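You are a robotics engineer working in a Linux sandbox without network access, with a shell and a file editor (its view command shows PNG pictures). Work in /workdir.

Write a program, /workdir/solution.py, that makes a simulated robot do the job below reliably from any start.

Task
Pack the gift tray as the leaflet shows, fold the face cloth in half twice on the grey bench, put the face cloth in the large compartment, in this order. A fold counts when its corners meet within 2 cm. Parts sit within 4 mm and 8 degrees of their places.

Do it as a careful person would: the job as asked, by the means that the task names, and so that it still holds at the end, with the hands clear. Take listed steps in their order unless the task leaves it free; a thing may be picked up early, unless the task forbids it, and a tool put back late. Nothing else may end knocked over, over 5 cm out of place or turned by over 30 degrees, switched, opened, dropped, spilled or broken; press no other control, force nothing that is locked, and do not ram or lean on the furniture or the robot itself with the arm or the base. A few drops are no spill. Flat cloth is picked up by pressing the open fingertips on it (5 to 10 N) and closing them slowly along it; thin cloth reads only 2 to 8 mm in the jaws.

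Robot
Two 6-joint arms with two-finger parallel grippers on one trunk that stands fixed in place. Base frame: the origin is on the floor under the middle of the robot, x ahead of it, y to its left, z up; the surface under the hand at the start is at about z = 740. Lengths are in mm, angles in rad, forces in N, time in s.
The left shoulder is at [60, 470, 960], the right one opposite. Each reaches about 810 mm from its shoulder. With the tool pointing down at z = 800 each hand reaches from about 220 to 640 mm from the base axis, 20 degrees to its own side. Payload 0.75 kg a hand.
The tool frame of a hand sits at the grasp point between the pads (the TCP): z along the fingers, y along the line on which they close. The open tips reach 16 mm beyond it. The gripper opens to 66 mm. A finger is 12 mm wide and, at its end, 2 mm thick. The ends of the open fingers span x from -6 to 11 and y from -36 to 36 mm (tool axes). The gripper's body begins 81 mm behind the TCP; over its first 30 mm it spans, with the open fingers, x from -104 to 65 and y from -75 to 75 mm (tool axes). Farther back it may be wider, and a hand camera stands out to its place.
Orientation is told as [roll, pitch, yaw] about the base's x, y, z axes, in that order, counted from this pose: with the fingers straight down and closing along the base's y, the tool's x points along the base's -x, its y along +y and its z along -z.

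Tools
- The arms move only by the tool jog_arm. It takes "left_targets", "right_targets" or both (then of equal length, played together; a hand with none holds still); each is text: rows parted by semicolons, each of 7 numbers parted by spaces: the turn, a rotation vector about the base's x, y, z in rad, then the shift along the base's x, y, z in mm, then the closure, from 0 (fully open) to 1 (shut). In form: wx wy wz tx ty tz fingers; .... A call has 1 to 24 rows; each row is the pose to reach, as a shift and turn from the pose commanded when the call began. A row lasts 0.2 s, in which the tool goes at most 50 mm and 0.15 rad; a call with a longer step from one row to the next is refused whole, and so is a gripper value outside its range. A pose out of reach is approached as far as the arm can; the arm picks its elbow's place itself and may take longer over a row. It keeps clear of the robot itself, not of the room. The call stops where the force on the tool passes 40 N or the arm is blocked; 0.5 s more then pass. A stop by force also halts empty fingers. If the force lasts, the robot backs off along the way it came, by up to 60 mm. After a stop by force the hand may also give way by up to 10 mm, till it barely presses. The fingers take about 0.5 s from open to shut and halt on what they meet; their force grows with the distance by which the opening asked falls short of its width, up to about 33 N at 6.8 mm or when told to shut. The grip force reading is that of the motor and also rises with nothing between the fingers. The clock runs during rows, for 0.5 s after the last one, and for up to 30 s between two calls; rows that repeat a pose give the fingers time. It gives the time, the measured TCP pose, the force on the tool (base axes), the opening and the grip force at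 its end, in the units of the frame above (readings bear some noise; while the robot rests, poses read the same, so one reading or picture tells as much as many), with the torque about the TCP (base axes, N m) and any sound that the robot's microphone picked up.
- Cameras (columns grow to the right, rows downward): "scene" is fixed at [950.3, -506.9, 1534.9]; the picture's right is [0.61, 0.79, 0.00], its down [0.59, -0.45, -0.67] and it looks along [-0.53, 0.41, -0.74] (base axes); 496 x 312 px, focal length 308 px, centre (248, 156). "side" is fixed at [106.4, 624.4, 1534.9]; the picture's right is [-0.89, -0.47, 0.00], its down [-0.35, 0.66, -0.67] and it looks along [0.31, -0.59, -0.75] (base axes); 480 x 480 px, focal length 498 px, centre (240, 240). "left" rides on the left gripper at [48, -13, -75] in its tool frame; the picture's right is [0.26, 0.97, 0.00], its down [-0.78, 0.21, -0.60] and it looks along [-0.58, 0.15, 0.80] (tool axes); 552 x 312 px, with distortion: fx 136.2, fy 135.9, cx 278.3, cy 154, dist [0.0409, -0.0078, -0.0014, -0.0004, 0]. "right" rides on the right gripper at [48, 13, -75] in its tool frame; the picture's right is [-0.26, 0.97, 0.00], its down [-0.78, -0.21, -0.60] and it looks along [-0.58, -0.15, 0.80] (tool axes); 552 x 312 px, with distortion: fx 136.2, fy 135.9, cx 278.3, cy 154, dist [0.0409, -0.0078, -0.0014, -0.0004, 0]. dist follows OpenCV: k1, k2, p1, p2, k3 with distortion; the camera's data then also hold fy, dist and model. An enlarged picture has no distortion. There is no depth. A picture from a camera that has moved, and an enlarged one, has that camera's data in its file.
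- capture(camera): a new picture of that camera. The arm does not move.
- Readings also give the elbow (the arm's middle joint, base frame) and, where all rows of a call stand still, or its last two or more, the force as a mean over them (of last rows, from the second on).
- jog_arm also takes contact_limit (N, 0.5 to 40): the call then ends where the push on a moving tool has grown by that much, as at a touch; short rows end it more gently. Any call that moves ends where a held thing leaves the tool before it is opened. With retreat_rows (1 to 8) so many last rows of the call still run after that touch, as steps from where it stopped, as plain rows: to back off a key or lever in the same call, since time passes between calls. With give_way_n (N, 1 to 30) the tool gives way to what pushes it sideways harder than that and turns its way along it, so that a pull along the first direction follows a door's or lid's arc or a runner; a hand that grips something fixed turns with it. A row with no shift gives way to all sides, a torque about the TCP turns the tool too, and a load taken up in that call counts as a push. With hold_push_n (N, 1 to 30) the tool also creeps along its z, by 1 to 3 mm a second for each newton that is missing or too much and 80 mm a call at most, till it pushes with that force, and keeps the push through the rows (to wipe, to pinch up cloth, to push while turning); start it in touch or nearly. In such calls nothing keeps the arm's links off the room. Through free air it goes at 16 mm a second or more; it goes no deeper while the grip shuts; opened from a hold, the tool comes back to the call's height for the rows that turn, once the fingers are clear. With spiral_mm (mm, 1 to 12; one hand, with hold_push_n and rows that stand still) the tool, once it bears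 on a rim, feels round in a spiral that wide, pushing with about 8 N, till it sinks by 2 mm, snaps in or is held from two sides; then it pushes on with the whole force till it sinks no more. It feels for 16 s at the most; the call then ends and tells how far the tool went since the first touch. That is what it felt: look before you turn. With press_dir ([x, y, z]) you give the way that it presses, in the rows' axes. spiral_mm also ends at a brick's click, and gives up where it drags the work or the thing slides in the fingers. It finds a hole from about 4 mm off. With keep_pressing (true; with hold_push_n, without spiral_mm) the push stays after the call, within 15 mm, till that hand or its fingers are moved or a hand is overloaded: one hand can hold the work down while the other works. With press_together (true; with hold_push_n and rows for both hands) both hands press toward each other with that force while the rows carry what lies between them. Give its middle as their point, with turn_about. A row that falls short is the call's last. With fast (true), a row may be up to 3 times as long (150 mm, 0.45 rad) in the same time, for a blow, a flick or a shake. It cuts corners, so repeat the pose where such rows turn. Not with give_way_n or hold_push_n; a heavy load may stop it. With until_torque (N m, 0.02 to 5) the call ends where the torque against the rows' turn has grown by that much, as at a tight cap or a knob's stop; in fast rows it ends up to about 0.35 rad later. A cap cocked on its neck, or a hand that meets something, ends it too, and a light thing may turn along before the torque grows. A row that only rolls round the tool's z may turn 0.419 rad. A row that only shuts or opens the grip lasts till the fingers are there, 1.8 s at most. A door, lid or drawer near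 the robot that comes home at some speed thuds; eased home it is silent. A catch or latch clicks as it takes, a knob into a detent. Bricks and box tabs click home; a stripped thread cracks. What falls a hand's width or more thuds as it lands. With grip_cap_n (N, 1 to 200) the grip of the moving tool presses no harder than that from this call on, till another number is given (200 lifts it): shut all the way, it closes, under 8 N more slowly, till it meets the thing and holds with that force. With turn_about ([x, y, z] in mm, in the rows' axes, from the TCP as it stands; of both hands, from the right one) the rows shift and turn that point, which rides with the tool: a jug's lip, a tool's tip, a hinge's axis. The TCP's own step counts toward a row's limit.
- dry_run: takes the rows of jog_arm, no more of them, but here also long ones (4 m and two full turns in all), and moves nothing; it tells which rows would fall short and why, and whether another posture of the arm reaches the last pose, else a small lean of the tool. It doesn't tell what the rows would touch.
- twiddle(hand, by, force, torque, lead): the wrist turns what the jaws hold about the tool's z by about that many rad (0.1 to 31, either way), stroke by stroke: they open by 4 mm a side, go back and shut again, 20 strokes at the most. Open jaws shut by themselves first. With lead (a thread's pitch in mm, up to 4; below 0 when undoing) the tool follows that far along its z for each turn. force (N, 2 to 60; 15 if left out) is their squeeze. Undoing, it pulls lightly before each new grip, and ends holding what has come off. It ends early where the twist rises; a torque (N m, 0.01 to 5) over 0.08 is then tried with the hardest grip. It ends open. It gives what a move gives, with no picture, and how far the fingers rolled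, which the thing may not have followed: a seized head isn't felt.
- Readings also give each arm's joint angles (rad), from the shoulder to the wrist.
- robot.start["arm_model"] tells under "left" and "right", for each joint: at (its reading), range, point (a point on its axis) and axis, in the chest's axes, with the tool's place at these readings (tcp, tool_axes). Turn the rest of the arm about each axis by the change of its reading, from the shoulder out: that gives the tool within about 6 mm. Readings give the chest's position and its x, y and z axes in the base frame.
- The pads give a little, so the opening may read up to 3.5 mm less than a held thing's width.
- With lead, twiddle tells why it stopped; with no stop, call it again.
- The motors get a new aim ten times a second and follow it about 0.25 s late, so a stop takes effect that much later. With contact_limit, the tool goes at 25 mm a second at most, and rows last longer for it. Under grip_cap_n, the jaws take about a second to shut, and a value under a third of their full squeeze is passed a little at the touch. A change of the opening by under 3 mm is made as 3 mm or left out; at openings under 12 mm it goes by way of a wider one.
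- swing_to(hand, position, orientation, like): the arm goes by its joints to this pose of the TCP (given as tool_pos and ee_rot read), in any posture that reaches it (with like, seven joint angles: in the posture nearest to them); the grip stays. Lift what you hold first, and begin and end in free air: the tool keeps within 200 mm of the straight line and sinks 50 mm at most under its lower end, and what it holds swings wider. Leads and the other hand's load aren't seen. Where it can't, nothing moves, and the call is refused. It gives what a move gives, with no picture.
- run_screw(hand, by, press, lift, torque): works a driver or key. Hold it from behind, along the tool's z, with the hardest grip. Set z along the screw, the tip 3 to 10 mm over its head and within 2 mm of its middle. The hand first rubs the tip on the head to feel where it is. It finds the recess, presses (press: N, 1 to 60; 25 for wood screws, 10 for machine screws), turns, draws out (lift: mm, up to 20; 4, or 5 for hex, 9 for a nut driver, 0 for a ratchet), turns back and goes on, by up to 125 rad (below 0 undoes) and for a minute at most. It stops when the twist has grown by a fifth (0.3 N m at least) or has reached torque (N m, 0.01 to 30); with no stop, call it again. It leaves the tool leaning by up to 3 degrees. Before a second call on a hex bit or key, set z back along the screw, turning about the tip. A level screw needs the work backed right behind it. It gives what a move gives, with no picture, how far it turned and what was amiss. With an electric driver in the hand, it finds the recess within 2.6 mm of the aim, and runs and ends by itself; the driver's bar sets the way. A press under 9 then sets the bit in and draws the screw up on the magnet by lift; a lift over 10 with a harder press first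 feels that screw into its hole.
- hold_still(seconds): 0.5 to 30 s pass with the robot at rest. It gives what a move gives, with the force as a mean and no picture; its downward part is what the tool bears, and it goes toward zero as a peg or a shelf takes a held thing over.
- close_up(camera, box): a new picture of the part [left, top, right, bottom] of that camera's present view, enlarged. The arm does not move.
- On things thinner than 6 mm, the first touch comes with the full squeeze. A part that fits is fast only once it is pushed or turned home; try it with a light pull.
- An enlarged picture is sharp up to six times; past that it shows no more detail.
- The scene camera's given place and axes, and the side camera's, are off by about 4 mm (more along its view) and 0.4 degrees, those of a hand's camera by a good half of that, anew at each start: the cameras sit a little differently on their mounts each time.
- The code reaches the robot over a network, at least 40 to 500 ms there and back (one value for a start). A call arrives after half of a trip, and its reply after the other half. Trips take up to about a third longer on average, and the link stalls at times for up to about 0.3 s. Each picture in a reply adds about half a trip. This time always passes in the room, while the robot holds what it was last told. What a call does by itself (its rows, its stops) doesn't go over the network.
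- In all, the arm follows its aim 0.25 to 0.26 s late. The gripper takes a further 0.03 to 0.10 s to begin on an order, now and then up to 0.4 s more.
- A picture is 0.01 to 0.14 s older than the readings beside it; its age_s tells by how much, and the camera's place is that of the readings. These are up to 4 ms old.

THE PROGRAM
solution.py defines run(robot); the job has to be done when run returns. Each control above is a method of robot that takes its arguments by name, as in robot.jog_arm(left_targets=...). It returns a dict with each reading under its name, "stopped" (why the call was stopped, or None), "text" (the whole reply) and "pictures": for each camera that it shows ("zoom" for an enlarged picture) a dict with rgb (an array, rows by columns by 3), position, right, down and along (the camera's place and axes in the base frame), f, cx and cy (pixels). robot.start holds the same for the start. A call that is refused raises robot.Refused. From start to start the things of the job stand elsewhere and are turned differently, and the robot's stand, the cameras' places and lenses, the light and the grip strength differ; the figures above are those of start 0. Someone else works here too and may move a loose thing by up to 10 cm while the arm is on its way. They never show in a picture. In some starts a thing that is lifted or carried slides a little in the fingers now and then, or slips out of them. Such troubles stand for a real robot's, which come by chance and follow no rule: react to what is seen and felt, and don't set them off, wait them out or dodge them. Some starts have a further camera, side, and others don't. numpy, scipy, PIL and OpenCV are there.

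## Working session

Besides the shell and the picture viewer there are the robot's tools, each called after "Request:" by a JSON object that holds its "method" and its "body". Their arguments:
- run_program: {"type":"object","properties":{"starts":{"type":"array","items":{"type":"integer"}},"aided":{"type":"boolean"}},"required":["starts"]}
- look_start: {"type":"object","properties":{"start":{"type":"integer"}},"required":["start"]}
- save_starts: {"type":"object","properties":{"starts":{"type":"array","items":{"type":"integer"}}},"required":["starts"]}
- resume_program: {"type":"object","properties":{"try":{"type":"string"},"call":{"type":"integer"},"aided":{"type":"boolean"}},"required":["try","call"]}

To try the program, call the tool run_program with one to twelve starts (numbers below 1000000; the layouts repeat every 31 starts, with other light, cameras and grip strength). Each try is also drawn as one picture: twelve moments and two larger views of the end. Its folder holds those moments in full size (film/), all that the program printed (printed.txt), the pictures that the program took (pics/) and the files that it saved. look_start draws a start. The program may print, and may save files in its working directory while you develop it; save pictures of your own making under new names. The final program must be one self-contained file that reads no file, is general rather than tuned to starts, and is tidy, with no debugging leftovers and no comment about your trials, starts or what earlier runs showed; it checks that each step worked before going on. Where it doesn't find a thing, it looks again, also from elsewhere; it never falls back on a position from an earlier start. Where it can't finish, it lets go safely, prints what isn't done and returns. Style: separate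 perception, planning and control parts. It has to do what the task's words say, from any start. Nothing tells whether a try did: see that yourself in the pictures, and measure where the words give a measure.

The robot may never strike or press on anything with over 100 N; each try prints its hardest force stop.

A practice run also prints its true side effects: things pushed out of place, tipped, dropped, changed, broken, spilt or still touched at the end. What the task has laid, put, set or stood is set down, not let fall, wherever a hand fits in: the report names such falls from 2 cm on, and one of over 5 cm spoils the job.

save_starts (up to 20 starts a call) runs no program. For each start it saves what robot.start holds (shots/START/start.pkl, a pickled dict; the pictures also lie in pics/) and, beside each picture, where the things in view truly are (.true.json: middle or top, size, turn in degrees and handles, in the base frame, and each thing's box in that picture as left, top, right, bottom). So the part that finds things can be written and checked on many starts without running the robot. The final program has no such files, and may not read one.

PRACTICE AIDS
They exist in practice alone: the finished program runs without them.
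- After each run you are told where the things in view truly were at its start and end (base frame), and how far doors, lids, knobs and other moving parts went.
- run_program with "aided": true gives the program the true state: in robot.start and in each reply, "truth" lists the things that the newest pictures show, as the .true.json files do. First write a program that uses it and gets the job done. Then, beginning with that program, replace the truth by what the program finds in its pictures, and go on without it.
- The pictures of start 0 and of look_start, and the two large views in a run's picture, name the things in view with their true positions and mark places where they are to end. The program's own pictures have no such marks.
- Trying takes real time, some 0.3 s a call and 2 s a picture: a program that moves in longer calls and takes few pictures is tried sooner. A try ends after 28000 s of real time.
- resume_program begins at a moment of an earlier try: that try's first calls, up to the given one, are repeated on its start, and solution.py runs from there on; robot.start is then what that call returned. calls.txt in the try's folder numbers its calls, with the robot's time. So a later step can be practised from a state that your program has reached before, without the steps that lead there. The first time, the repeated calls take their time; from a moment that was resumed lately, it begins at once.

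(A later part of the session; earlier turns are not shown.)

```bash
cd /workdir && cat src/c_perception.py
```

```text
# ====================================================================== perception

class View:
    """An undistorted picture with its camera's data."""

    def __init__(self, camera, picture, joints=None, opening=None):
        self.camera, self.joints, self.opening = camera, joints, opening
        self.read_frame = camera_frame(picture)
        self.focal, self.centre = picture["f"], np.array([picture["cx"], picture["cy"]]) - 0.5
        self.rgb = cv2.GaussianBlur(picture["rgb"].astype(np.float32), (0, 0), 0.7)
        self.log = np.log(self.rgb + 12)
        tint = np.ptp(self.log, axis=2)
        level = self.log.mean(axis=2)
        self.white = np.median(self.log[(tint < max(0.16, np.percentile(tint, 3))) & (level > 4.3)]
                               if ((tint < 0.16) & (level > 4.3)).mean() > 0.03 else np.full((1, 3), 5.0), axis=0)
        dark = (level < min(self.white.mean() - 0.62, 4.35)) & (tint < 0.2)
        self.robot = cv2.dilate(cv2.morphologyEx(dark.astype(np.uint8), cv2.MORPH_OPEN, np.ones((5, 5))),
                                np.ones((5, 5)))

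    def pixels(self, points):
        """Where points in the camera's axes show."""
        return self.centre + self.focal * points[..., :2] / np.maximum(points[..., 2:], 1.0)

    def sample(self, image, pixels):
        """The image at these pixels; NaN outside it."""
        maps = pixels.astype(np.float32)
        return cv2.remap(image.astype(np.float32), maps[..., 0], maps[..., 1], cv2.INTER_LINEAR,
                         borderMode=cv2.BORDER_CONSTANT, borderValue=(np.nan,) * 4)

    def coloured(self, colours):
        """Mask of the pixels of some colour classes."""
        log = cv2.GaussianBlur(self.log, (0, 0), 0.7) - self.white
        red, blue, level = log[..., 0] - log[..., 1], log[..., 2] - log[..., 1], log.mean(axis=2)
        masks = {"teal": (red < -0.13) & (blue > -0.2) & (blue < 0.1),
                 "brown": (red - blue > 0.24) & (red > 0.06) & (blue < -0.11) & (blue < -0.6 * red),
                 "pink": (red > 0.11) & (blue > -0.4 * red - 0.05) & (blue < 0.55 * red),
                 "purple": (blue > 0.14) & (red > 0.06) & (blue > 0.9 * red)}
        return np.any([masks[colour] for colour in colours], axis=0) & (level > -1.45)


def camera_frame(picture):
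    return frame(picture["position"], nearest_turn(np.array([picture[k] for k in ("right", "down", "along")]).T))


class Plan:
    """A map of the bench as seen from above."""

    def __init__(self, low, high, cell):
        self.low, self.cell = np.array(low, float), cell
        self.places = np.stack(np.meshgrid(*(np.arange(a, b, cell) for a, b in zip(low, high))), axis=-1)

    def drawn(self, view, camera, image, z):
        """The image laid on the level z; NaN where the view does not reach."""
        points = np.concatenate([self.places, np.full(self.places.shape[:2] + (1,), z)], axis=-1)
        return view.sample(image, view.pixels(apply(inverse(camera), points)).clip(-9, 9999))

    def disc(self, diameter):
        return cv2.getStructuringElement(cv2.MORPH_ELLIPSE, (int(diameter / self.cell) | 1,) * 2)

    def outlines(self, mask):
        """The outlines of the mask's patches, the largest first."""
        found = cv2.findContours(mask.astype(np.uint8), cv2.RETR_EXTERNAL, cv2.CHAIN_APPROX_NONE)[0]
        return [self.low + self.cell * c[:, 0] for c in sorted(found, key=cv2.contourArea, reverse=True)]


def stencils(shape, yaw, cell):
    """Pairs of masks: where the shape's colour should show from above, and where it should not."""
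    border = 20 if shape is TRAY else 11
    half = int((norm(shape.size[:2]) / 2 + border) / cell) + 1
    grid = np.stack(np.meshgrid(*[np.arange(-half, half + 1) * cell] * 2), axis=-1)
    x, y = grid @ heading(yaw), grid @ heading(yaw + np.pi / 2)
    beyond = norm(grid) - 19 if shape is LIGHT else np.maximum(abs(x) - shape.size[0] / 2, abs(y) - shape.size[1] / 2)
    inside, outside = beyond < -1, (beyond > 3) & (beyond < border)
    if shape is not TRAY:
        return [(inside, outside)]
    insert = (abs(x - WELLS_X) < 46) & (abs(y) < 104)
    cut_out = (abs(x - WELLS_X) < 27) & (abs(y) < 49)
    return [(inside & ~insert, outside), (cut_out, insert & (abs(x - WELLS_X) > 30))]


def sightings(view, camera, shape, low, high, count=3):
    """Places in an area that look like the shape, as (score, place, yaw), the likeliest first."""
    margin = shape.size[0] / 2 + 25
    plan = Plan(np.asarray(low) - margin, np.asarray(high) + margin, 5.0 if shape is TRAY else 2.5)
    z = BENCH + shape.size[2] * (1.0 if shape is LIGHT else 0.5)
    seen = (plan.drawn(view, camera, view.robot, z) < 0.5).astype(np.float32)
    mask = (plan.drawn(view, camera, view.coloured(shape.colours), z) > 0.5).astype(np.float32)
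    if shape is not TRAY:
        mask = cv2.morphologyEx(mask, cv2.MORPH_CLOSE, plan.disc(17))

    def share(stencil):
        kernel = (stencil / stencil.sum()).astype(np.float32)
        visible, coloured = (cv2.filter2D(image, -1, kernel, borderType=cv2.BORDER_CONSTANT)
                             for image in (seen, mask * seen))
        return (coloured + 0.15 * (1 - visible)) / (visible + 0.3 * (1 - visible))

    yaws = [0.0] if shape is LIGHT else np.radians(np.arange(0, 360 if shape is TRAY else 180, 7.5))
    scores = [np.mean([share(inside) - share(outside) for inside, outside in stencils(shape, yaw, plan.cell)], axis=0)
              for yaw in yaws]
    best, which = np.max(scores, axis=0), np.argmax(scores, axis=0)
    best[~((plan.places >= low) & (plan.places <= high)).all(axis=2)] = 0
    result = []
    while len(result) < count and best.max() > 0.42:
        peak = np.unravel_index(best.argmax(), best.shape)
        result.append((best[peak], plan.places[peak], yaws[which[peak]]))
        best[norm(plan.places - plan.places[peak]) < 0.45 * (shape.size[0] + shape.size[1])] = 0
    return result


def covered_bench(world, views, plan, colours):
    """Mask of the cells that show one of the colours in some view and bare bench in none."""
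    result = np.zeros(plan.places.shape[:2], bool)
    for z in (BENCH + 3, BENCH + 22):
        taken, bare = np.zeros_like(result), np.zeros_like(result)
        for view in views:
            camera = world.camera(view)
            shown = plan.drawn(view, camera, view.coloured(colours), z)
            taken |= shown > 0.5
            bare |= (shown < 0.5) & (plan.drawn(view, camera, view.robot, z) < 0.5)
        result |= taken & ~bare
    return cv2.morphologyEx(result.astype(np.uint8), cv2.MORPH_OPEN, plan.disc(12)) > 0


def flat_outline(piece, to_camera):
    """The piece's corners that make its outline, in order, and where they lie in the picture plane."""
    points = apply(to_camera, piece)
    flat = points[:, :2] / np.maximum(points[:, 2:], 1.0)
    order = cv2.convexHull((flat * 1000).astype(np.float32), returnPoints=False)[:, 0]
    return piece[order], flat[order]


def covered(flat_points, outline, margin=0.0):
    """Which points of the picture plane lie within a convex outline."""
    sides = unit(np.roll(outline, -1, axis=0) - outline)
    offsets = flat_points[:, None] - outline
    return (sides[:, 0] * offsets[..., 1] - sides[:, 1] * offsets[..., 0] > -margin).all(axis=1)


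def rim_points(piece, to_camera, spacing):
    """Points along the piece's outline, with their places and outward normals in the picture plane."""
    corners, flat = flat_outline(piece, to_camera)
    following = np.roll(corners, -1, axis=0)
    lengths = np.maximum(norm(following - corners), 1e-6)
    ends = np.cumsum(lengths)
    along = np.arange(spacing / 2, ends[-1], spacing)
    side = np.searchsorted(ends, along)
    points = following[side] + (corners - following)[side] * ((ends[side] - along) / lengths[side])[:, None]
    tangents = unit(np.roll(flat, -1, axis=0) - flat)[side]
    seen = apply(to_camera, points)
    ahead = seen[:, 2] > 15
    return points[ahead], seen[ahead, :2] / seen[ahead, 2:], (tangents[:, ::-1] * [1, -1])[ahead]


def visible_rims(view, thing, to_camera, screens):
    """Points of the thing's outline that nothing hides, with their outward normals in the picture."""
    shape = thing.shape
    pieces = finger_pieces(view.opening) if shape is FINGERS else shape.pieces
    outlines = [flat_outline(piece, to_camera)[1] for piece in pieces]
    pixel = 1 / view.focal
    groups = []
    for k, piece in enumerate(pieces):
        points, flat, normals = rim_points(piece, to_camera, 1.2 if shape is FINGERS else shape.size[1] / 30)
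        free = points[:, 2] > (-12 if shape is FINGERS else thing.sunk - 0.1)
        for other in outlines[:k] + outlines[k + 1:]:
            free &= ~covered(flat + 3 * pixel * normals, other, 1.5 * pixel)
        groups.append((points[free], flat[free], normals[free]))
    if shape is TRAY:
        floor, brim = INSERT_WINDOW
        for piece, window, sign in [(floor, brim, -1), (brim, floor, -1)] + [(cut, brim, 1) for cut in shape.hollows]:
            points, flat, normals = rim_points(piece, to_camera, 3.0 if sign > 0 else 5.0)
            free = covered(flat, flat_outline(window, to_camera)[1], -3 * pixel)
            groups.append((points[free], flat[free], sign * normals[free]))
    points, flat, normals = (np.concatenate(column) for column in zip(*groups))
    pixels = view.centre + view.focal * flat
    free = ((pixels > 6) & (pixels < np.array(view.robot.shape[::-1]) - 7)).all(axis=1)
    for screen in screens:
        free &= ~covered(flat, screen, 4 * pixel)
    if shape is not FINGERS:
        free[free] = view.robot[tuple(pixels[free].round().astype(int).T[::-1])] == 0
    return points[free], pixels[free], normals[free]


def find_edges(view, shape, pixels, normals, reach):
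    """How far along each normal the shape's edge lies, in pixels; NaN where none shows within reach."""
    offsets = np.arange(-np.ceil(reach.max()) - 5, np.ceil(reach.max()) + 5.1, 0.5)
    lines = pixels[:, None] + offsets[:, None] * normals[:, None]
    profile = view.sample(((view.log - view.white) @ shape.contrast).clip(*shape.span), lines)
    if shape is not FINGERS:
        profile[~(view.sample(view.robot, lines) < 0.5)] = np.nan
    smooth = ndimage.uniform_filter1d(np.nan_to_num(profile), 4, axis=1) + 0 * profile
    steps = np.nan_to_num(smooth[:, 6:-14] + smooth[:, 7:-13] - smooth[:, 14:-6] - smooth[:, 15:-5]) / 2
    middles = offsets[10:-10]
    steps[abs(middles) > reach[:, None] + 0.5] = 0
    best = np.argmax(steps * np.exp(-0.5 * (middles / reach[:, None]) ** 2), axis=1)
    rows = np.arange(len(pixels))
    colours = np.nan_to_num(view.sample(view.rgb, lines))[rows[:, None], best[:, None] + np.arange(4, 17)]
    across = colours[:, :2].mean(axis=1) - colours[:, -2:].mean(axis=1)
    slopes = np.einsum("nkc,nc->nk", -np.diff(colours, axis=1), across)
    slopes = np.maximum(slopes - 0.3 * slopes.max(axis=1, keepdims=True), 0) + 1e-9
    fine = slopes @ np.arange(-2.75, 3, 0.5) / slopes.sum(axis=1)
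    return np.where(steps[rows, best] > 0.07, middles[best] + fine, np.nan)


class Belief:
    """A Gaussian over named blocks of small corrections."""

    def __init__(self):
        self.blocks, self.mean, self.spread = {}, np.zeros(0), np.zeros((0, 0))

    def fade(self, name, keep, deviations):
        """Keeps a share of what is known of a block and adds fresh doubt."""
        if name not in self.blocks:
            self.blocks[name] = len(self.mean) + np.arange(len(deviations))
            self.mean = np.pad(self.mean, (0, len(deviations)))
            self.spread = np.pad(self.spread, (0, len(deviations)))
        index = self.blocks[name]
        self.mean[index] *= keep
        self.spread[index] *= keep
        self.spread[:, index] *= keep
        self.spread[index, index] += np.square(deviations)


class Thing:
    """A thing's place: in the base frame, or in the tool's frame of the hand that holds it.

    sunk is how deep it sits in something else; contents gives the places, in its frame, of the things in it.
    """

    def __init__(self, shape):
        self.shape, self.base, self.holder = shape, None, None
        self.sunk, self.contents = 0.0, {}


class World:
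    """What is known of the arms' errors and the things' places, and its upkeep from pictures."""

    JOINT_ERROR = np.radians([1.2, 1.0, 1.2, 3.0, 2.0, 2.0])
    JOINT_PLAY = np.radians([0.08, 0.08, 0.1, 0.2, 0.2, 0.2])
    MOUNT_ERROR = [2.5, 2.5, 2.5, 0.003, 0.003, 0.003]

    def __init__(self, start):
        self.arms = {hand: Arm(start["arm_model"][hand], np.array(start["chest position"])) for hand in HANDS}
        self.joints = {hand: np.array(start[hand + "_joint angles"])[Arm.JOINTS] for hand in HANDS}
        self.openings = {hand: start[hand + "_opening"] for hand in HANDS}
        self.mounts = {hand: inverse(self.arms[hand].tool_at(self.joints[hand]))
                       @ camera_frame(start["pictures"][hand]) for hand in HANDS}
        self.belief = Belief()
        self.belief.fade("scene", 0, [4, 4, 6, 0.007, 0.007, 0.007])
        for hand in HANDS:
            self.belief.fade((hand, "joints"), 0, self.JOINT_ERROR)
            self.belief.fade((hand, "play"), 0, self.JOINT_PLAY)
            self.belief.fade((hand, "mount"), 0, self.MOUNT_ERROR)

    def part(self, name, mean=None):
        return (self.belief.mean if mean is None else mean)[self.belief.blocks[name]]

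    def joint_offsets(self, hand, mean=None):
        return self.part((hand, "joints"), mean) + self.part((hand, "play"), mean)

    def arm_moved(self, hand, joints):
        """Takes a new reading; joints that have moved may sit differently in their play."""
        moved = norm(joints - self.joints[hand])
        keep = np.exp(-moved / 0.25)
        self.belief.fade((hand, "play"), keep, self.JOINT_PLAY * np.sqrt(1 - keep ** 2))
        self.belief.fade((hand, "joints"), 1, np.full(6, 0.0012 * np.sqrt(moved)))
        self.joints[hand] = joints

    def tool(self, hand):
        return self.arms[hand].tool_at(self.joints[hand] + self.joint_offsets(hand))

    def camera(self, view, mean=None):
        if view.camera not in HANDS:
            return view.read_frame @ nudge(self.part(view.camera, mean))
        arm = self.arms[view.camera]
        error = arm.tool_at(view.joints + self.joint_offsets(view.camera, mean)) @ inverse(arm.tool_at(view.joints))
        return error @ view.read_frame @ nudge(self.part((view.camera, "mount"), mean))

    def place_of(self, thing):
        own = thing.base @ nudge(self.part(thing))
        return self.tool(thing.holder) @ own if thing.holder else own

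    def put(self, thing, base, deviations, holder=None, sunk=0.0):
        thing.base, thing.holder, thing.sunk = base, holder, sunk
        self.belief.fade(thing, 0, deviations)

    def lay(self, thing, place, yaw, doubt, z=BENCH):
        """Notes that the thing lies level at about this place."""
        self.put(thing, level_frame(*place, z, yaw), [doubt, doubt, 0.2, 0.002, 0.002, min(doubt / 60, 0.3)])

    def jostled(self, thing):
        """Notes that the thing may have been pushed a little."""
        self.belief.fade(thing, 1, [2.5, 2.5, 0, 0, 0, 0.012])

    def to_camera(self, view, things, mean):
        """Each thing's frame in the camera's axes."""
        from_base = inverse(self.camera(view, mean))
        result = []
        for thing in things:
            own = np.eye(4) if thing.shape is FINGERS else thing.base @ nudge(self.part(thing, mean))
            if thing.holder or thing.shape is FINGERS:
                result.append(inverse(self.mounts[view.camera] @ nudge(self.part((view.camera, "mount"), mean))) @ own)
            else:
                result.append(from_base @ own)
        return result

    def fit(self, view, things, reaches, guess=None):
        """Fits the things' outlines, given from front to back, to the picture's edges.

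        Returns the new mean and spread and, for each thing, the share of its outline that was found.
        """
        names = [(view.camera, kind) for kind in ("joints", "play", "mount")] if view.camera in HANDS else [view.camera]
        index = np.concatenate([self.belief.blocks[name] for name in names + things if name in self.belief.blocks])
        prior = np.linalg.inv(self.belief.spread)
        mean = self.belief.mean.copy() if guess is None else guess
        for reach in reaches:
            edges = self.edges(view, things, mean, reach)
            found = np.concatenate([~np.isnan(edge[3]) for edge in edges])
            doubt, wide = (np.concatenate([edge[k] for edge in edges]) for k in (4, 5))
            misses = self.misses(view, things, edges, mean)
            slopes = np.zeros((len(misses), len(mean)))
            for k in index:
                slopes[:, k] = (self.misses(view, things, edges, mean + 1e-5 * np.eye(len(mean))[k]) - misses) / 1e-5
            step = np.zeros(len(mean))
            for scale in np.maximum([wide, wide / 2, wide / 3, wide / 4], 0.7):
                weights = found / (1 + ((misses + slopes @ step) / scale) ** 2) ** 2 / doubt ** 2
                information = prior + slopes.T * weights @ slopes
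                step = np.linalg.solve(information, prior @ (self.belief.mean - mean) - slopes.T @ (weights * misses))
            mean = mean + step
        close = np.split(found & (abs(misses + slopes @ step) < 1.5), np.cumsum([len(e[0]) for e in edges])[:-1])
        return mean, np.linalg.inv(information), [part.sum() / max(len(part), 25) for part in close]

    def edges(self, view, things, mean, reach):
        result, screens = [], []
        if view.camera in HANDS and things[0].shape is not FINGERS:
            to_camera = self.to_camera(view, [Thing(FINGERS)], mean)[0]
            screens = [flat_outline(piece, to_camera)[1] for piece in finger_pieces(view.opening)]
        for thing, to_camera in zip(things, self.to_camera(view, things, mean)):
            screens += [flat_outline(other.shape.body, to_camera @ place)[1] for other, place in thing.contents.items()]
            points, pixels, normals = visible_rims(view, thing, to_camera, screens)
            scale = view.focal / apply(to_camera, points)[:, 2]
            wide = np.clip(reach * scale, 2.5, 45)
            offsets = find_edges(view, thing.shape, pixels, normals, wide) if len(points) else np.zeros(0)
            doubt = np.hypot(0.35, 0.2 * scale) * np.sqrt(1 + len(points) / 12)
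            result.append((points, pixels, normals, offsets, doubt, wide))
            if thing.shape is not FINGERS:
                screens.append(flat_outline(thing.shape.body, to_camera)[1])
        return result

    def misses(self, view, things, edges, mean):
        return np.concatenate([((view.pixels(apply(to_camera, points)) - pixels) * normals).sum(axis=1)
                               - np.nan_to_num(offsets) for to_camera, (points, pixels, normals, offsets, *_)
                               in zip(self.to_camera(view, things, mean), edges)])

    def update(self, view, things, reach, guess=None, least=0.5):
        """Takes the fit in if every thing was found within reach and the result is believable."""
        reaches = [reach, *np.geomspace(reach, 1.0, int(2 * np.log(reach)) + 2), 0.5]
        mean, spread, shares = self.fit(view, things, reaches, guess)
        change = mean - self.belief.mean
        if min(shares) < least or change @ np.linalg.solve(self.belief.spread, change) > 60:
            return False
        self.belief.mean, self.belief.spread = mean, (spread + spread.T) / 2
        return True

    def update_at(self, view, thing, place, yaw, level=True):
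        """Updates with a thing that was sighted, moved or not: level on the bench, or else lying on something."""
        before = (thing.base, self.belief.mean.copy(), self.belief.spread.copy())
        period = 2 * np.pi if thing.shape is TRAY else np.pi
        turned = 0.0 if thing.shape is LIGHT else wrap(yaw - yaw_of(thing.base), period)
        guess = self.belief.mean.copy()
        guess[self.belief.blocks[thing]] = [*apply(inverse(thing.base), np.array([*place, BENCH]))[:2], 0, 0, 0, turned]
        if level and abs(thing.base[2, 3] - BENCH) < 1 and self.update(view, [thing], 8, guess):
            return True
        if level:
            self.lay(thing, place, yaw, 20)
        else:
            eye, spot = self.camera(view)[:3, 3], np.array([*place, BENCH + thing.shape.size[2] / 2])
            spot += (eye - spot) * 12 / (eye[2] - spot[2])
            self.put(thing, level_frame(*spot[:2], BENCH + 12, yaw), [12, 12, 9, 0.2, 0.2, 0.25])
        if self.update(view, [thing], 8):
            return True
        thing.base, self.belief.mean, self.belief.spread = before
        return False

    def outline_points(self, thing):
        half = thing.shape.size / 2
        return apply(self.place_of(thing), block((-half[0], half[0]), (-half[1], half[1]), (0, 2 * half[2])))


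class Eyes:
    """Takes pictures."""

    def __init__(self, robot, world):
        self.robot, self.world = robot, world

    def look(self, camera, points=None, margin=12):
        """A picture of the camera's whole view, or of the part in which the points show."""
        first = self.robot.start["pictures"][camera]
        size = np.array(first["rgb"].shape[1::-1], float)
        low, high = np.zeros(2), size
        if points is not None:
            place = self.world.tool(camera) @ self.world.mounts[camera] if camera in HANDS else camera_frame(first)
            seen = apply(inverse(place), points)
            pixels = [first["cx"], first["cy"]] + first["f"] * seen[:, :2] / np.maximum(seen[:, 2:], 10)
            low, high = (pixels.min(axis=0) - margin).clip(0, size), (pixels.max(axis=0) + margin).clip(0, size)
            half = size / 2 * np.clip(max((high - low) / size), 0.3, 1.0)
            middle = ((low + high) / 2).clip(half, size - half)
            low, high = middle - half, middle + half
        reply = self.robot.close_up(camera=camera, box=[round(float(value), 1) for value in (*low, *high)])
        return View(camera, reply["pictures"]["zoom"], self.world.joints.get(camera), self.world.openings.get(camera))
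```

```bash
cd /workdir && cat src/d_planning.py src/e_control.py
```

```text
# ======================================================================== planning

WORK_AREA = (np.array([235.0, -640.0]), np.array([700.0, 640.0]))
REACH = 588.0
CARRY_HEIGHT = 40.0
TRAVEL_Z = BENCH + 125
GRIP_HEIGHT = {DISH: 8.5, RACK: 13.0, SOAP: 7.0, LIGHT: 10.0}
RELEASE_HEIGHT = {DISH: 2.0, RACK: 5.0, SOAP: 1.5, LIGHT: 1.5}
SEAT_DEPTH = {DISH: 7.5, RACK: 15.0, SOAP: 0.0, LIGHT: 7.5}
GRIPPER_BODY = block((-104, 65), (-75, 75), (-111, -81))
RESTING = {"left": make_pose((300, 250), 1020, 0.0, (0.15, 0)), "right": make_pose((300, -290), 1020, 0.0, (0.15, 0))}


def lookouts(hand):
    """Poses from which a hand's camera sees its side of the bench."""
    rest = RESTING[hand]
    side = np.sign(rest[1])
    return [rest, rest + [0, 0, 20, 0, 0.4, 0], make_pose((330, 470 * side), 1040, 0.0, (0.35, 0)),
            make_pose((340, 110 * side), 1000, 0.0, (0.4, -0.2 * side))]


def turned_near(pose, arm):
    """The pose with its yaw counted so that the wrist need not wind round."""
    bearing = arm.bearing(pose)
    return np.r_[pose[:3], bearing + wrap(pose[3] - bearing), pose[4:]]


def viewpoint(arm, place, distance, yaw=None):
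    """The most upright pose in which a hand's camera has a place on the bench in clear view."""
    bearing = arm.bearing(place)
    for lean in np.arange(0, 1.0, 0.04):
        pose = drawn_back(make_pose(place, BENCH, bearing if yaw is None else yaw, lean * heading(bearing)), distance)
        pose[:3] -= (36 - 0.1 * distance) * tool_frame(pose)[:3, 0]
        if arm.stretch(pose) <= REACH:
            break
    return turned_near(pose, arm)


def strain(arm, pose, far):
    """How awkward a pose near the bench is. The gripper should stay short of x = far, where the leaflet leans."""
    body = apply(tool_frame(pose), GRIPPER_BODY)
    winding = abs(wrap(pose[3] - arm.bearing(pose)))
    if arm.stretch(pose) > REACH or body[:, 2].min() < BENCH + 35 or winding > 2.7:
        return np.inf
    return norm(pose[4:]) + 0.1 * winding + max(0.0, (body[:, 0] - 0.5 * (body[:, 2] - BENCH)).max() - far) / 40


def best_pose(arm, place, z, yaws, far, present, sideways=(0.0,)):
    """The least awkward pose at a place that has one of the yaws and leans about its closing line, and its strain.

    Of two that are about as good, it is the one nearer to the present pose.
    """
    choices = []
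    for yaw, lean, side in itertools.product(yaws, np.arange(-0.9, 0.91, 0.05), sideways):
        pose = turned_near(make_pose(place, z, yaw, lean * heading(yaw) + side * heading(yaw + np.pi / 2)), arm)
        choices.append((strain(arm, pose, far) + 4 * abs(side), pose))
    cost, pose = min(choices, key=lambda choice: choice[0] + 0.03 * abs(choice[1][3] - present[3]))
    return pose, cost


def grasp_pose(arm, shape, place, far, present):
    """Where the fingers take a part across its width, and the pose's strain."""
    yaws = np.arange(12) * np.pi / 6 if shape is LIGHT else yaw_of(place) + np.array([0, np.pi])
    return best_pose(arm, place[:2, 3], place[2, 3] + GRIP_HEIGHT[shape], yaws, far, present, (0, -0.1, 0.1, -0.2, 0.2))


def finger_room(pose, width, gap, obstacles):
    """How far the nearest obstacle point is from the space in which the fingers close from gap to width."""
    x, y, z = apply(inverse(tool_frame(pose)), obstacles).T
    rise = FINGERTIPS[2] - z
    return np.max([-rise, abs(x - FINGERTIPS[0]) - 5 - 0.27 * rise, width / 2 - 2 - abs(y),
                   abs(y) - gap / 2 - 2.2 - 0.47 * rise], axis=0).min()


def cramped_grasp(arm, shape, place, gap, obstacles):
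    """Where the fingers take a part that lies, maybe tilted, among obstacles, and the pose's strain."""
    lean = -unit(place[:2, 2]) * min(tilt_of(place), 0.5)
    yaws = np.arange(12) * np.pi / 6 if shape is LIGHT else yaw_of(place) + np.array([0, np.pi])
    shifts = [0] if shape is LIGHT else shape.size[0] * np.array([0, -0.22, 0.22])
    choices = []
    for yaw, shift, height in itertools.product(yaws, shifts, (GRIP_HEIGHT[shape], shape.size[2] - 5.5)):
        spot = apply(place, np.array([shift, 0, height]))
        pose = turned_near(make_pose(spot, spot[2], yaw, lean), arm)
        room = finger_room(pose, shape.size[1], gap, obstacles)
        choices.append((strain(arm, pose, np.inf) + max(0.0, 3 - room) / 3 + abs(shift) / 60 + height / 50, pose))
    cost, pose = min(choices, key=lambda choice: choice[0])
    return pose, cost


def placing_pose(arm, held, goal, yaws):
    """The pose that brings a held part to its goal, turned by that one of the yaws which suits the arm best."""
    poses = [pose_of(goal @ level_frame(0, 0, 0, yaw) @ inverse(held), arm.bearing(goal[:2, 3])) for yaw in yaws]
    return min(poses, key=lambda pose: abs(pose[3] - arm.bearing(pose)) + max(0.0, arm.stretch(pose) - REACH) / 5)


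def relay_goal(giver, taker, shape, held, clutter, front):
    """A free place on the bench at which one arm can set a held part down and the other can take it."""
    choices = []
    for x, y, yaw in itertools.product(front + np.arange(0, 200, 12), np.arange(-168, 169, 14), np.radians([90, 110, 70, 130, 50])):
        reach = norm(np.array([x, y]) - taker.shoulder[:2])
        if reach > REACH + 70:
            continue
        goal = level_frame(x, y, BENCH, yaw)
        local = abs(apply(inverse(goal), clutter)[:, :2]) - shape.size[:2] / 2 - [0, 14]
        room = min(norm(np.maximum(local, 0)).min(initial=35), 35)
        pose = placing_pose(giver, held, goal, (0, np.pi))
        if room > 3 and giver.stretch(pose) <= REACH:
            edge = max(0.0, front + 22 + abs(heading(yaw)[0]) * shape.size[0] / 2 - x)
            choices.append((max(0.0, reach - REACH + 8) / 30 + (35 - room) ** 2 / 250 + edge / 40
                            + 0.3 * abs(yaw - np.pi / 2) + reach / 2000, goal))
    if not choices:
        raise Trouble("no free place between the arms")
    return min(choices, key=lambda choice: choice[0])[1]


def carry_path(start, end, lift, tall, radius, front):
    """Poses from above start to above end that keep low, going round tall things where that is not far.

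    lift is the fingertips' height over the held part's foot; tall holds points on the tops of tall things.
    """
    def sampled(via):
        corners = np.array([start[:2], via, end[:2]])
        lengths = np.r_[0, np.cumsum(norm(np.diff(corners, axis=0)) + 1e-6)]
        along = np.linspace(0, lengths[-1], int(lengths[-1] / 28) + 2)
        places = np.array([np.interp(along, lengths, column) for column in corners.T]).T
        gaps = norm(places[:, None] - tall[:, :2]) - radius
        return places, (tall[:, 2] + 12 - 2 * np.maximum(gaps, 0)).max(axis=1, initial=BENCH + CARRY_HEIGHT)

    middle = (start[:2] + end[:2]) / 2
    vias = [np.maximum(middle + [dx, dy], [front + 10, -np.inf]) for dx in range(-150, 91, 30) for dy in (-50, 0, 50)]
    places, heights = min((sampled(via) for via in [middle, *vias]), key=lambda route: (
        norm(np.diff(route[0], axis=0)).sum() + 3 * (route[1] - BENCH - CARRY_HEIGHT).sum()))
    shares = np.linspace(0, 1, len(places))[:, None]
    return list(np.c_[places, heights + lift, start[3:] + shares * (end[3:] - start[3:])])


# ========================================================================= control

class Hand:
    """One arm's readings, and what is known of its commands."""

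    FRICTION = np.array([4.0, 14.0, 7.5, 5.0, 6.0, 4.0]) / 1000
    SAG = np.array([0.0, 0.0, -22.0, 0.0, 11.0, 0.0]) / 1000
    WIDEST = 66.0

    def __init__(self, name, world, start):
        self.name, self.world, self.arm = name, world, world.arms[name]
        self.lead, self.pressing = np.zeros(6), None
        self.read(start)
        self.gap = self.opening if self.opening < self.WIDEST - 1 else self.WIDEST

    def read(self, reply):
        self.world.arm_moved(self.name, np.array(reply[self.name + "_joint angles"])[Arm.JOINTS])
        self.opening = self.world.openings[self.name] = reply[self.name + "_opening"]

    @property
    def tool(self):
        return self.world.tool(self.name)

    @property
    def pose(self):
        tool = self.tool
        return pose_of(tool, self.arm.bearing(tool[:3, 3]))

    def command(self):
        """The frame that the motors are thought to aim at."""
        if self.pressing is not None:
            return self.pressing
        return self.arm.tool_at(self.world.joints[self.name] + self.SAG + self.lead)

    def commands_for(self, poses):
        """Frames to command so that the tool passes these poses in spite of the joints' friction."""
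        offsets = self.world.joint_offsets(self.name)
        joints = resting = self.world.joints[self.name]
        for pose in poses:
            joints = self.arm.joints_for(tool_frame(pose), joints + offsets) - offsets
            moving = abs(joints - resting) > 0.0012
            self.lead = np.where(moving, np.sign(joints - resting) * self.FRICTION, self.lead)
            resting = np.where(moving, joints, resting)
            yield self.arm.tool_at(resting + self.SAG + self.lead)


class Motion:
    """Moves the hands along paths of poses."""

    def __init__(self, robot, world):
        self.robot = robot
        self.hands = {name: Hand(name, world, robot.start) for name in HANDS}

    def call(self, tool, **arguments):
        reply = getattr(self.robot, tool)(**arguments)
        for hand in self.hands.values():
            hand.read(reply)
        return reply

    def follow(self, paths, step=36.0, gaps=None, press=False, **options):
        """Takes each hand through its poses, in step with the other. Tells why it stopped, if it did.

        With press, the last pose lies beyond something on which the hand is to bear.
        """
        corners = {hand: np.array([hand.pose, *path]) for hand, path in paths.items()}
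        legs = np.max([np.maximum(norm(np.diff(c[:, :3], axis=0)), 290 * norm(np.diff(c[:, 3:], axis=0)))
                       for c in corners.values()], axis=0)
        times = np.concatenate([k + np.linspace(0, 1, max(1, int(np.ceil(leg / step))) + 1)[1:]
                                for k, leg in enumerate(legs)])
        plans = {}
        for hand, poses in corners.items():
            dense = np.array([np.interp(times, np.arange(len(poses)), column) for column in poses.T]).T
            frames = [hand.command(), *hand.commands_for(dense)]
            gap = (gaps or {}).get(hand, hand.gap)
            plans[hand] = list(zip(frames, np.linspace(hand.gap, gap, len(frames))))
            hand.pressing = frames[-1] if press else None
        return self.play(self.refined(plans), options)

    @staticmethod
    def refined(plans):
        """The plans with rows put in where a step would be too long."""
        result = {hand: plan[:1] for hand, plan in plans.items()}
        for k in range(1, len(next(iter(plans.values())))):
            steps = {hand: row_between(plan[k - 1][0], plan[k][0]) for hand, plan in plans.items()}
            count = int(max(max(norm(s[:3]) / 0.145, norm(s[3:]) / 48) for s in steps.values())) + 1
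            for hand, step in steps.items():
                before = plans[hand][k - 1][0]
                result[hand] += [(frame(before[:3, 3] + step[3:] * share, turn(step[:3] * share) @ before[:3, :3]),
                                  plans[hand][k][1]) for share in np.arange(1, count + 1) / count]
        return result

    def play(self, plans, options):
        rows = len(next(iter(plans.values()))) - 1
        for part in np.array_split(np.arange(1, rows + 1), (rows + 23) // 24):
            targets = {}
            for hand, plan in plans.items():
                targets[hand.name + "_targets"] = ";".join(
                    " ".join("%.4f" % value for value in
                             [*row_between(plan[part[0] - 1][0], plan[k][0]), 1 - plan[k][1] / Hand.WIDEST])
                    for k in part)
                hand.gap = plan[part[-1]][1]
            reply = self.call("jog_arm", **targets, **options)
            stopped = reply["stopped"] or ("out of reach" if "out of reach" in reply["text"] else None)
            if stopped:
                for hand in plans:
                    hand.lead, hand.pressing = np.zeros(6), None
                return stopped
        return None

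    def settle(self, targets, within=1.5, tries=2):
        """Corrects a move's sideways miss; a small one with the wrist alone, which sticks least."""
        for _ in range(tries):
            paths = {}
            for hand, pose in targets.items():
                miss = pose - hand.pose
                if max(norm(miss[:2]), 80 * abs(miss[3])) > within:
                    paths[hand] = [swung(hand.pose, pose) if norm(miss[:2]) < 7 else pose]
            if not paths or self.follow(paths):
                return

    def sink(self, hand, depth, within=1.5, down=-UP, **options):
        """Lowers the hand by a depth. Tells why it stopped, if it did."""
        start, way = hand.pose, np.r_[down, 0, 0, 0]
        stopped = self.follow({hand: [start + depth * way]}, step=7, **options)
        short = depth - (hand.pose - start) @ way
        if not stopped and short > within:
            stopped = self.follow({hand: [start + (depth - 0.35 * short) * way]}, **options)
        return stopped

    def set_jaws(self, gaps, rows=1, **options):
        """Brings the jaws to these gaps while the arms stand still."""
        for count in (rows, 1, 1):
            plans = {hand: [(np.eye(4), value) for value in np.linspace(hand.gap, gap, count + 1)]
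                     for hand, gap in gaps.items()}
            if self.play(plans, options) != "out of reach":
                return

    def wait(self, seconds):
        self.call("hold_still", seconds=seconds)


def row_between(first, second):
    return np.r_[turn_vector(second[:3, :3] @ first[:3, :3].T), second[:3, 3] - first[:3, 3]]
```

```bash
cd /workdir && cat src/f_packing.py
```

```text
# ========================================================================= the job

class Cell:
    """The robot with its picture of the world, and the skills that both parts of the job use."""

    def __init__(self, robot):
        self.world = World(robot.start)
        self.eyes = Eyes(robot, self.world)
        self.motion = Motion(robot, self.world)
        self.left, self.right = (self.motion.hands[name] for name in HANDS)
        self.tray = Thing(TRAY)

    @property
    def front(self):
        """The least x at which the bench is known to bear."""
        return self.world.outline_points(self.tray)[:, 0].min() - 10

    @property
    def far(self):
        return self.world.outline_points(self.tray)[:, 0].max()

    def go(self, hand, path, **options):
        stopped = self.motion.follow({hand: path}, **options)
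        if stopped and "left the tool" not in stopped:
            self.motion.follow({hand: [raised(hand.pose, 40)]})
        return not stopped

    def travel(self, hand, pose, gap=None):
        """Takes an empty hand to a pose, high enough to pass over everything."""
        here = hand.pose
        path = [pose]
        if norm(pose[:2] - here[:2]) > 60 or abs(pose[3] - here[3]) > 0.5:
            path = [raised(end, max(0.0, TRAVEL_Z - end[2])) for end in (here, pose)] + path
        return self.go(hand, path, gaps={hand: hand.gap if gap is None else gap})

    def rest(self, *hands):
        for hand in hands:
            if norm(hand.pose[:3] - RESTING[hand.name][:3]) > 30 or norm(hand.pose[3:] - RESTING[hand.name][3:]) > 0.15:
                self.travel(hand, RESTING[hand.name])

    def calibrate_cameras(self):
        """Finds how each hand's camera sits on its mount from where the fingertips show."""
        for hand in (self.left, self.right):
            tips = apply(hand.tool, np.vstack(finger_pieces(hand.opening)))
            self.world.update(self.eyes.look(hand.name, tips), [Thing(FINGERS)], 4.5)

    def search(self, things, others=()):
        """Finds the things on the bench, looking from more places until all are clearly seen."""
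        found = {thing.shape: [] for thing in things}
        taken = [self.world.place_of(other)[:2, 3] for other in others if other.base is not None]
        hands = (self.right, self.left) if TRAY in found else (self.left, self.right)
        stations = [(hand, lookouts(hand.name)[k]) for ks in ((0, 1), (2, 3)) for hand in hands for k in ks]
        for number, (hand, pose) in enumerate([*stations[:4], (None, None), *stations[4:]]):
            if hand:
                self.rest(self.left if hand is self.right else self.right)
                self.travel(hand, pose, Hand.WIDEST)
            view = self.eyes.look(hand.name if hand else "scene")
            for shape, best in found.items():
                for sighting in sightings(view, self.world.camera(view), shape, *WORK_AREA):
                    if shape is TRAY or not (self.in_tray(sighting[1]) or any(norm(sighting[1] - p) < 40 for p in taken)):
                        best.append(sighting)
            chosen = choose_sightings(things, found)
            if number % 2 and all(thing in chosen and chosen[thing][0] > CLEAR_SCORE[thing.shape] for thing in things):
                break
        for thing, (_, place, yaw) in chosen.items():
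            self.world.lay(thing, place, yaw, 30)
        missing = [thing.shape.name for thing in things if thing not in chosen]
        if missing:
            raise Trouble("not found: " + ", ".join(missing))

    def in_tray(self, place, margin=10):
        local = apply(inverse(self.world.place_of(self.tray)), np.array([*place, BENCH]))
        return bool((abs(local[:2]) < TRAY.size[:2] / 2 + margin).all())

    def resight(self, hand, thing, radius, others=()):
        """Finds a thing anew near where it was, from where the hand is."""
        place = self.world.place_of(thing)[:3, 3]
        view = self.eyes.look(hand.name, place + ring(radius + thing.shape.size[0] / 2, 0))
        rivals = [self.world.place_of(other)[:2, 3] for other in [*others, *self.tray.contents]
                  if other.shape.colours == thing.shape.colours]
        found = sightings(view, self.world.camera(view), thing.shape, place[:2] - radius, place[:2] + radius)
        for score, spot, yaw in sorted(found, key=lambda s: norm(s[1] - place[:2]) / 400 - s[0]):
            if any(norm(spot - rival) < 30 for rival in rivals):
                continue
            if (thing is self.tray or not self.in_tray(spot)) and self.world.update_at(view, thing, spot, yaw):
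                return True
            if (thing is not self.tray and self.in_tray(spot, thing.shape.size[0] / 2) and self.in_tray(place[:2], 120)
                    and self.world.update_at(view, thing, spot, yaw, level=False)):
                return True
        return False

    def set_down(self, hand):
        """Lowers what a hand holds till it bears on something, and lets go."""
        self.motion.follow({hand: [raised(hand.pose, BENCH + 4 - hand.pose[2])]}, step=10, contact_limit=6)
        self.motion.set_jaws({hand: Hand.WIDEST}, rows=4)
        self.go(hand, [raised(hand.pose, 60)], step=20)

    def survey_tray(self):
        """Finds the tray, and learns the right arm's errors from two views of it."""
        for _ in range(3):
            self.search([self.tray])
            seen = 0
            for x, z, yaw in ((-40, 210, 0.0), (-60, 130, np.pi / 2)):
                tray = self.world.place_of(self.tray)
                place = apply(tray, np.array([x, 0, 0]))
                self.travel(self.right, turned_near(make_pose(place, BENCH + z, yaw_of(tray) + yaw), self.right.arm))
                seen += self.resight(self.right, self.tray, 70)
            if seen == 2:
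                return
        raise Trouble("the tray was not found")


CLEAR_SCORE = {TRAY: 0.6, DISH: 0.6, RACK: 0.8, SOAP: 0.72, LIGHT: 0.86}


def choose_sightings(things, found):
    """Gives each thing its best sighting, no two at one place."""
    chosen = {}
    ranked = sorted(((shape, sighting) for shape, group in found.items() for sighting in group),
                    key=lambda entry: CLEAR_SCORE[entry[0]] - entry[1][0])
    for shape, sighting in ranked:
        waiting = [thing for thing in things if thing.shape is shape and thing not in chosen]
        if waiting and all(norm(sighting[1] - other[1]) > 45 for other in chosen.values()):
            chosen[waiting[0]] = sighting
    return chosen


class Packer:
    """Puts the five parts in the tray."""

    def __init__(self, cell):
        self.cell, self.world, self.eyes, self.motion = cell, cell.world, cell.eyes, cell.motion
        self.parts = [Thing(shape) for shape in (DISH, RACK, SOAP, LIGHT, LIGHT)]
        self.packed = cell.tray.contents
        self.clutter = self.tall = np.zeros((0, 3))

    def goal(self, part):
        """Where the leaflet has the part. Stacked parts share out the play of the one beneath them."""
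        index = self.parts.index(part)
        y, z = ((0, TRAY_FLOOR), (0, 7.0), (0, 30.0), (-WELLS_Y, TRAY_FLOOR), (WELLS_Y, TRAY_FLOOR))[index]
        place = np.array([WELLS_X, y])
        if part.shape in (RACK, SOAP):
            place = (place + self.packed[self.parts[index - 1]][:2, 3]) / 2
        return self.world.place_of(self.cell.tray) @ level_frame(*place, z, np.pi / 2)

    def others(self, part):
        return [other for other in self.parts if other is not part and other not in self.packed]

    def run(self):
        self.cell.search(self.parts)
        for part in self.parts:
            if not any(self.pack(part) for _ in range(7)):
                raise Trouble("the %s is not in its place" % part.shape.name)

    def pack(self, part):
        """One attempt to bring the part from where it is to its place."""
        cell = self.cell
        if not self.holds(cell.right, part):
            if not cell.in_tray(self.world.place_of(part)[:2, 3]):
                self.map_bench(part)
            costs = {hand: self.grasp(hand, part)[1] for hand in (cell.left, cell.right)}
            if costs[cell.right] > max(0.45, costs[cell.left]):
                cell.rest(cell.right)
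                if not (self.take(cell.left, part) and self.relay(part)):
                    return self.recover(cell.left, part)
            cell.rest(cell.left)
            if not self.take(cell.right, part):
                return self.recover(cell.right, part)
        if not self.insert(part):
            return not self.holds(cell.right, part) and self.recover(cell.right, part)
        return self.in_place(part) if self.inspect(part) else self.recover(cell.right, part)

    def recover(self, hand, part):
        """Looks for a part that is not where it was thought to be. Tells whether it happens to sit in its place."""
        print("LOST", part.shape.name, hand.pose, hand.opening)
        cell, last = self.cell, self.world.place_of(part)
        if self.holds(hand, part):
            cell.set_down(hand)
        self.world.lay(part, last[:2, 3], yaw_of(last), 30)
        self.motion.set_jaws({hand: Hand.WIDEST})
        cell.go(hand, [raised(hand.pose, 40)])
        for turned in (0, np.pi / 2):
            cell.travel(hand, viewpoint(hand.arm, last[:2, 3], 180, hand.arm.bearing(last[:2, 3]) + turned))
            if cell.resight(hand, part, 130, self.others(part)):
                near = norm(self.world.place_of(part)[:2, 3] - self.goal(part)[:2, 3]) < 8
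                return near and hand is cell.right and self.inspect(part) and self.in_place(part)
        cell.search([part], self.others(part))
        return False

    def cramped(self, part):
        place = self.world.place_of(part)
        return self.cell.in_tray(place[:2, 3]) or tilt_of(place) > 0.08

    def grasp(self, hand, part):
        """The pose in which the hand takes the part, its strain and the gap to come with."""
        shape, place = part.shape, self.world.place_of(part)
        gap = min(shape.size[1] + (10 if self.cramped(part) else 18), Hand.WIDEST)
        if not self.cramped(part):
            return *grasp_pose(hand.arm, shape, place, self.cell.far, hand.pose), gap
        rims = [apply(spot, rim(*other.shape.size)) for other, spot in self.packed.items()]
        obstacles = apply(self.world.place_of(self.cell.tray), np.vstack([TRAY_WALLS, *rims]))
        return *cramped_grasp(hand.arm, shape, place, gap, obstacles), gap

    def map_bench(self, part):
        """Notes what lies between the arms, and what is too tall to carry things over."""
        self.cell.rest(self.cell.left, self.cell.right)
        views = [self.eyes.look(name) for name in HANDS]
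        plan = Plan((WORK_AREA[0][0], -330), (640, 330), 6.0)
        cloth = plan.places[covered_bench(self.world, views, plan, ["purple"])]
        clutter = plan.places[covered_bench(self.world, views, plan, ["purple", "pink", "teal", "brown"])]
        own = self.world.place_of(part)[:2, 3]
        clutter = np.vstack([clutter[norm(clutter - own) > norm(part.shape.size[:2]) / 2 + 8], cloth])
        self.clutter = np.c_[clutter, np.full(len(clutter), BENCH)]
        self.tall = np.c_[cloth, np.full(len(cloth), BENCH + 58)][::3]

    def line_up(self, hand, target, measure, within):
        """Brings the hand to a pose that each new picture tells more exactly, coming from above."""
        for attempt in range(7):
            pose = target()
            miss = pose - hand.pose
            print("  line", miss)
            far_off = norm(miss[:2]) > 6.5 or not -5 < miss[2] < 3.5 or norm(miss[4:]) > 0.06
            if attempt and not far_off and max(norm(miss[:2]), 80 * abs(miss[3])) < within * (1 + attempt / 5):
                break
            if norm(miss[:2]) > 45:
                self.cell.travel(hand, raised(pose, 45))
            if far_off and not self.cell.go(hand, [raised(pose, 16), pose], step=12):
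                return False
            self.motion.settle({hand: pose}, within * 0.8)
            if not measure():
                return False
        return True

    def take(self, hand, part):
        """Grips the part, having looked at it from high and from close above."""
        shape, world, cell = part.shape, self.world, self.cell
        clearance = shape.size[2] - GRIP_HEIGHT[shape] + 14

        def grasp(above=0.0):
            pose, cost, _ = self.grasp(hand, part)
            if np.isinf(cost):
                raise Trouble("the %s is out of reach" % shape.name)
            return pose + np.r_[above * world.place_of(part)[:3, 2], 0, 0, 0]

        def measure():
            view = self.eyes.look(hand.name, world.outline_points(part))
            return world.update(view, [part], 6) or cell.resight(hand, part, 60, self.others(part))

        cell.travel(hand, drawn_back(grasp(), 115), Hand.WIDEST)
        if not ((self.cramped(part) and measure()) or cell.resight(hand, part, 110, self.others(part))):
            return False
        if not self.line_up(hand, lambda: grasp(clearance), measure, 1.6):
            return False
        pose, down = grasp(), -world.place_of(part)[:3, 2]
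        self.motion.set_jaws({hand: self.grasp(hand, part)[2]})
        if self.motion.sink(hand, (pose - hand.pose)[:3] @ down, 2.5, down):
            return False
        print("  down", hand.name, shape.name, pose - hand.pose)
        self.motion.settle({hand: pose}, 2.0, 1)
        self.motion.set_jaws({hand: 0.0})
        print("  shut", pose - hand.pose, hand.opening)
        self.note_held(hand, part)
        return self.holds(hand, part)

    def holds(self, hand, part):
        return part.holder == hand.name and abs(hand.opening - part.shape.size[1] + 1.5) < 5

    def note_held(self, hand, part):
        """Counts the part's place from the tool, whose jaws have centred it."""
        held = inverse(hand.tool) @ self.world.place_of(part)
        across = np.array([0.0, 1.0, 0.0])
        upright = unit(held[:3, 2] * [1, 0, 1])
        held = frame(held[:3, 3] * [1, 0, 1], np.array([np.cross(across, upright), across, upright]).T)
        self.world.put(part, held, [3.0, 0.8, 3.0, 0.02, 0.06, 0.015], hand.name)

    def let_go(self, hand, part):
        place = self.world.place_of(part)
        self.motion.set_jaws({hand: min(part.shape.size[1] + 14, Hand.WIDEST)}, rows=3)
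        self.world.lay(part, place[:2, 3], yaw_of(place), 3.0)
        self.cell.go(hand, [raised(hand.pose, 30), drawn_back(raised(hand.pose, 30), 40)], step=20)

    def held(self, hand, part):
        return inverse(hand.tool) @ self.world.place_of(part)

    def check_hold(self, hand, part, over_tray=False):
        """Measures how the part sits in the fingers, and where the hand is over the tray."""
        if not self.holds(hand, part):
            return False
        world, tray = self.world, self.cell.tray
        points = world.outline_points(part)
        if over_tray:
            points = np.vstack([points, points.mean(axis=0) + ring(85, -10)])
        view = self.eyes.look(hand.name, points)
        for doubt in (1.0, 5.0, 12.0):
            world.put(part, self.held(hand, part), [1.5 * doubt, 0.6, 1.2 * doubt, 0.015, 0.025 * doubt, 0.012], hand.name)
            if world.update(view, [part], 4 + doubt):
                break
        else:
            print("  hold not seen")
            world.put(part, self.held(hand, part), [1.5, 0.6, 1.2, 0.015, 0.025, 0.012], hand.name)
        if over_tray and not world.update(view, [part, tray], 6, least=0.35):
            print("  tray not seen")
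            here = hand.pose
            self.cell.go(hand, [raised(here, 45)], step=15)
            found = self.cell.resight(hand, tray, 120)
            print("  resight", found)
        return self.holds(hand, part)

    def carry(self, hand, part, end):
        """Lifts the part and carries it low to above the end pose."""
        start = hand.pose
        lift = start[2] - self.world.place_of(part)[2, 3]
        tray = self.world.place_of(self.cell.tray)
        stack = [apply(tray @ place, other.shape.body) for other, place in self.packed.items() if other.shape is SOAP]
        path = carry_path(start, end, lift, np.vstack([self.tall, *stack]), part.shape.size[0] / 2 + 12, self.cell.front)
        return self.cell.go(hand, path, step=30)

    def relay(self, part):
        """Sets the part that the left hand holds down where the right hand can take it."""
        cell, hand = self.cell, self.cell.left
        if not (cell.go(hand, [raised(hand.pose, 20)], step=10) and self.check_hold(hand, part)):
            return False
        goal = relay_goal(hand.arm, cell.right.arm, part.shape, self.held(hand, part), self.clutter, cell.front)
        if not (self.carry(hand, part, placing_pose(hand.arm, self.held(hand, part), goal, (0, np.pi)))
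                and self.check_hold(hand, part)):
            return False
        pose = placing_pose(hand.arm, self.held(hand, part), goal, (0, np.pi))
        if not cell.go(hand, [raised(pose, 14)], step=12) or self.motion.sink(hand, hand.pose[2] - pose[2], 3.5):
            return False
        print("relay", goal[:3, 3], pose - hand.pose)
        self.let_go(hand, part)
        return cell.resight(hand, part, 40, self.others(part))

    def insert(self, part):
        """Lowers the part that the right hand holds into its place."""
        cell, hand = self.cell, self.cell.right
        depth = SEAT_DEPTH[part.shape]

        def target(above=0.0):
            return raised(placing_pose(hand.arm, self.held(hand, part), self.goal(part), (0, np.pi)), above)

        def measure():
            return self.check_hold(hand, part, over_tray=True)

        if not (cell.go(hand, [raised(hand.pose, 20)], step=10) and self.check_hold(hand, part)
                and self.carry(hand, part, target()) and measure()):
            return False
        for attempt in range(3):
            if not self.line_up(hand, lambda: target(depth + 6), measure, 0.8):
                return False
            pose = target(RELEASE_HEIGHT[part.shape])
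            self.motion.sink(hand, hand.pose[2] - pose[2], 2.5)
            self.world.jostled(cell.tray)
            print("  in", pose - hand.pose)
            if hand.pose[2] - pose[2] < 3.0:
                break
            if attempt == 2:
                self.motion.set_jaws({hand: 0.0}, rows=4, hold_push_n=8, spiral_mm=5)
                print("  spiral", pose - hand.pose)
            elif not (cell.go(hand, [target(depth + 20)], step=12) and measure()):
                return False
        self.motion.settle({hand: pose}, 1.2, 1)
        print("  end", pose - hand.pose)
        self.let_go(hand, part)
        return True

    def inspect(self, part):
        """Measures a part that should be in its place. Tells whether it is seen there or thereabouts."""
        view = self.eyes.look("right", self.goal(part)[:3, 3] + ring(90, 0))
        for doubt in (1.0, 3.0):
            self.world.put(part, self.goal(part), doubt * np.array([3, 3, 2, 0.04, 0.04, 0.06]),
                           sunk=SEAT_DEPTH[part.shape])
            if self.world.update(view, [part, self.cell.tray], 4 * doubt, least=0.35):
                return True
        return False

    def in_place(self, part):
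        """Whether the part sits level in its place; if so, it counts as packed."""
        place = self.world.place_of(part)
        off = inverse(self.goal(part)) @ place
        highest = apply(off, part.shape.body * [1, 1, 0])[:, 2].max()
        print("seated", off[:3, 3], np.degrees(turn_vector(off[:3, :3])), highest)
        if norm(off[:2, 3]) > 3.0 or highest > (4.5 if part.shape is DISH else 6.0):
            return False
        if part.shape is not LIGHT and abs(yaw_of(off)) > 0.1:
            return False
        self.packed[part] = inverse(self.world.place_of(self.cell.tray)) @ place
        return True
```

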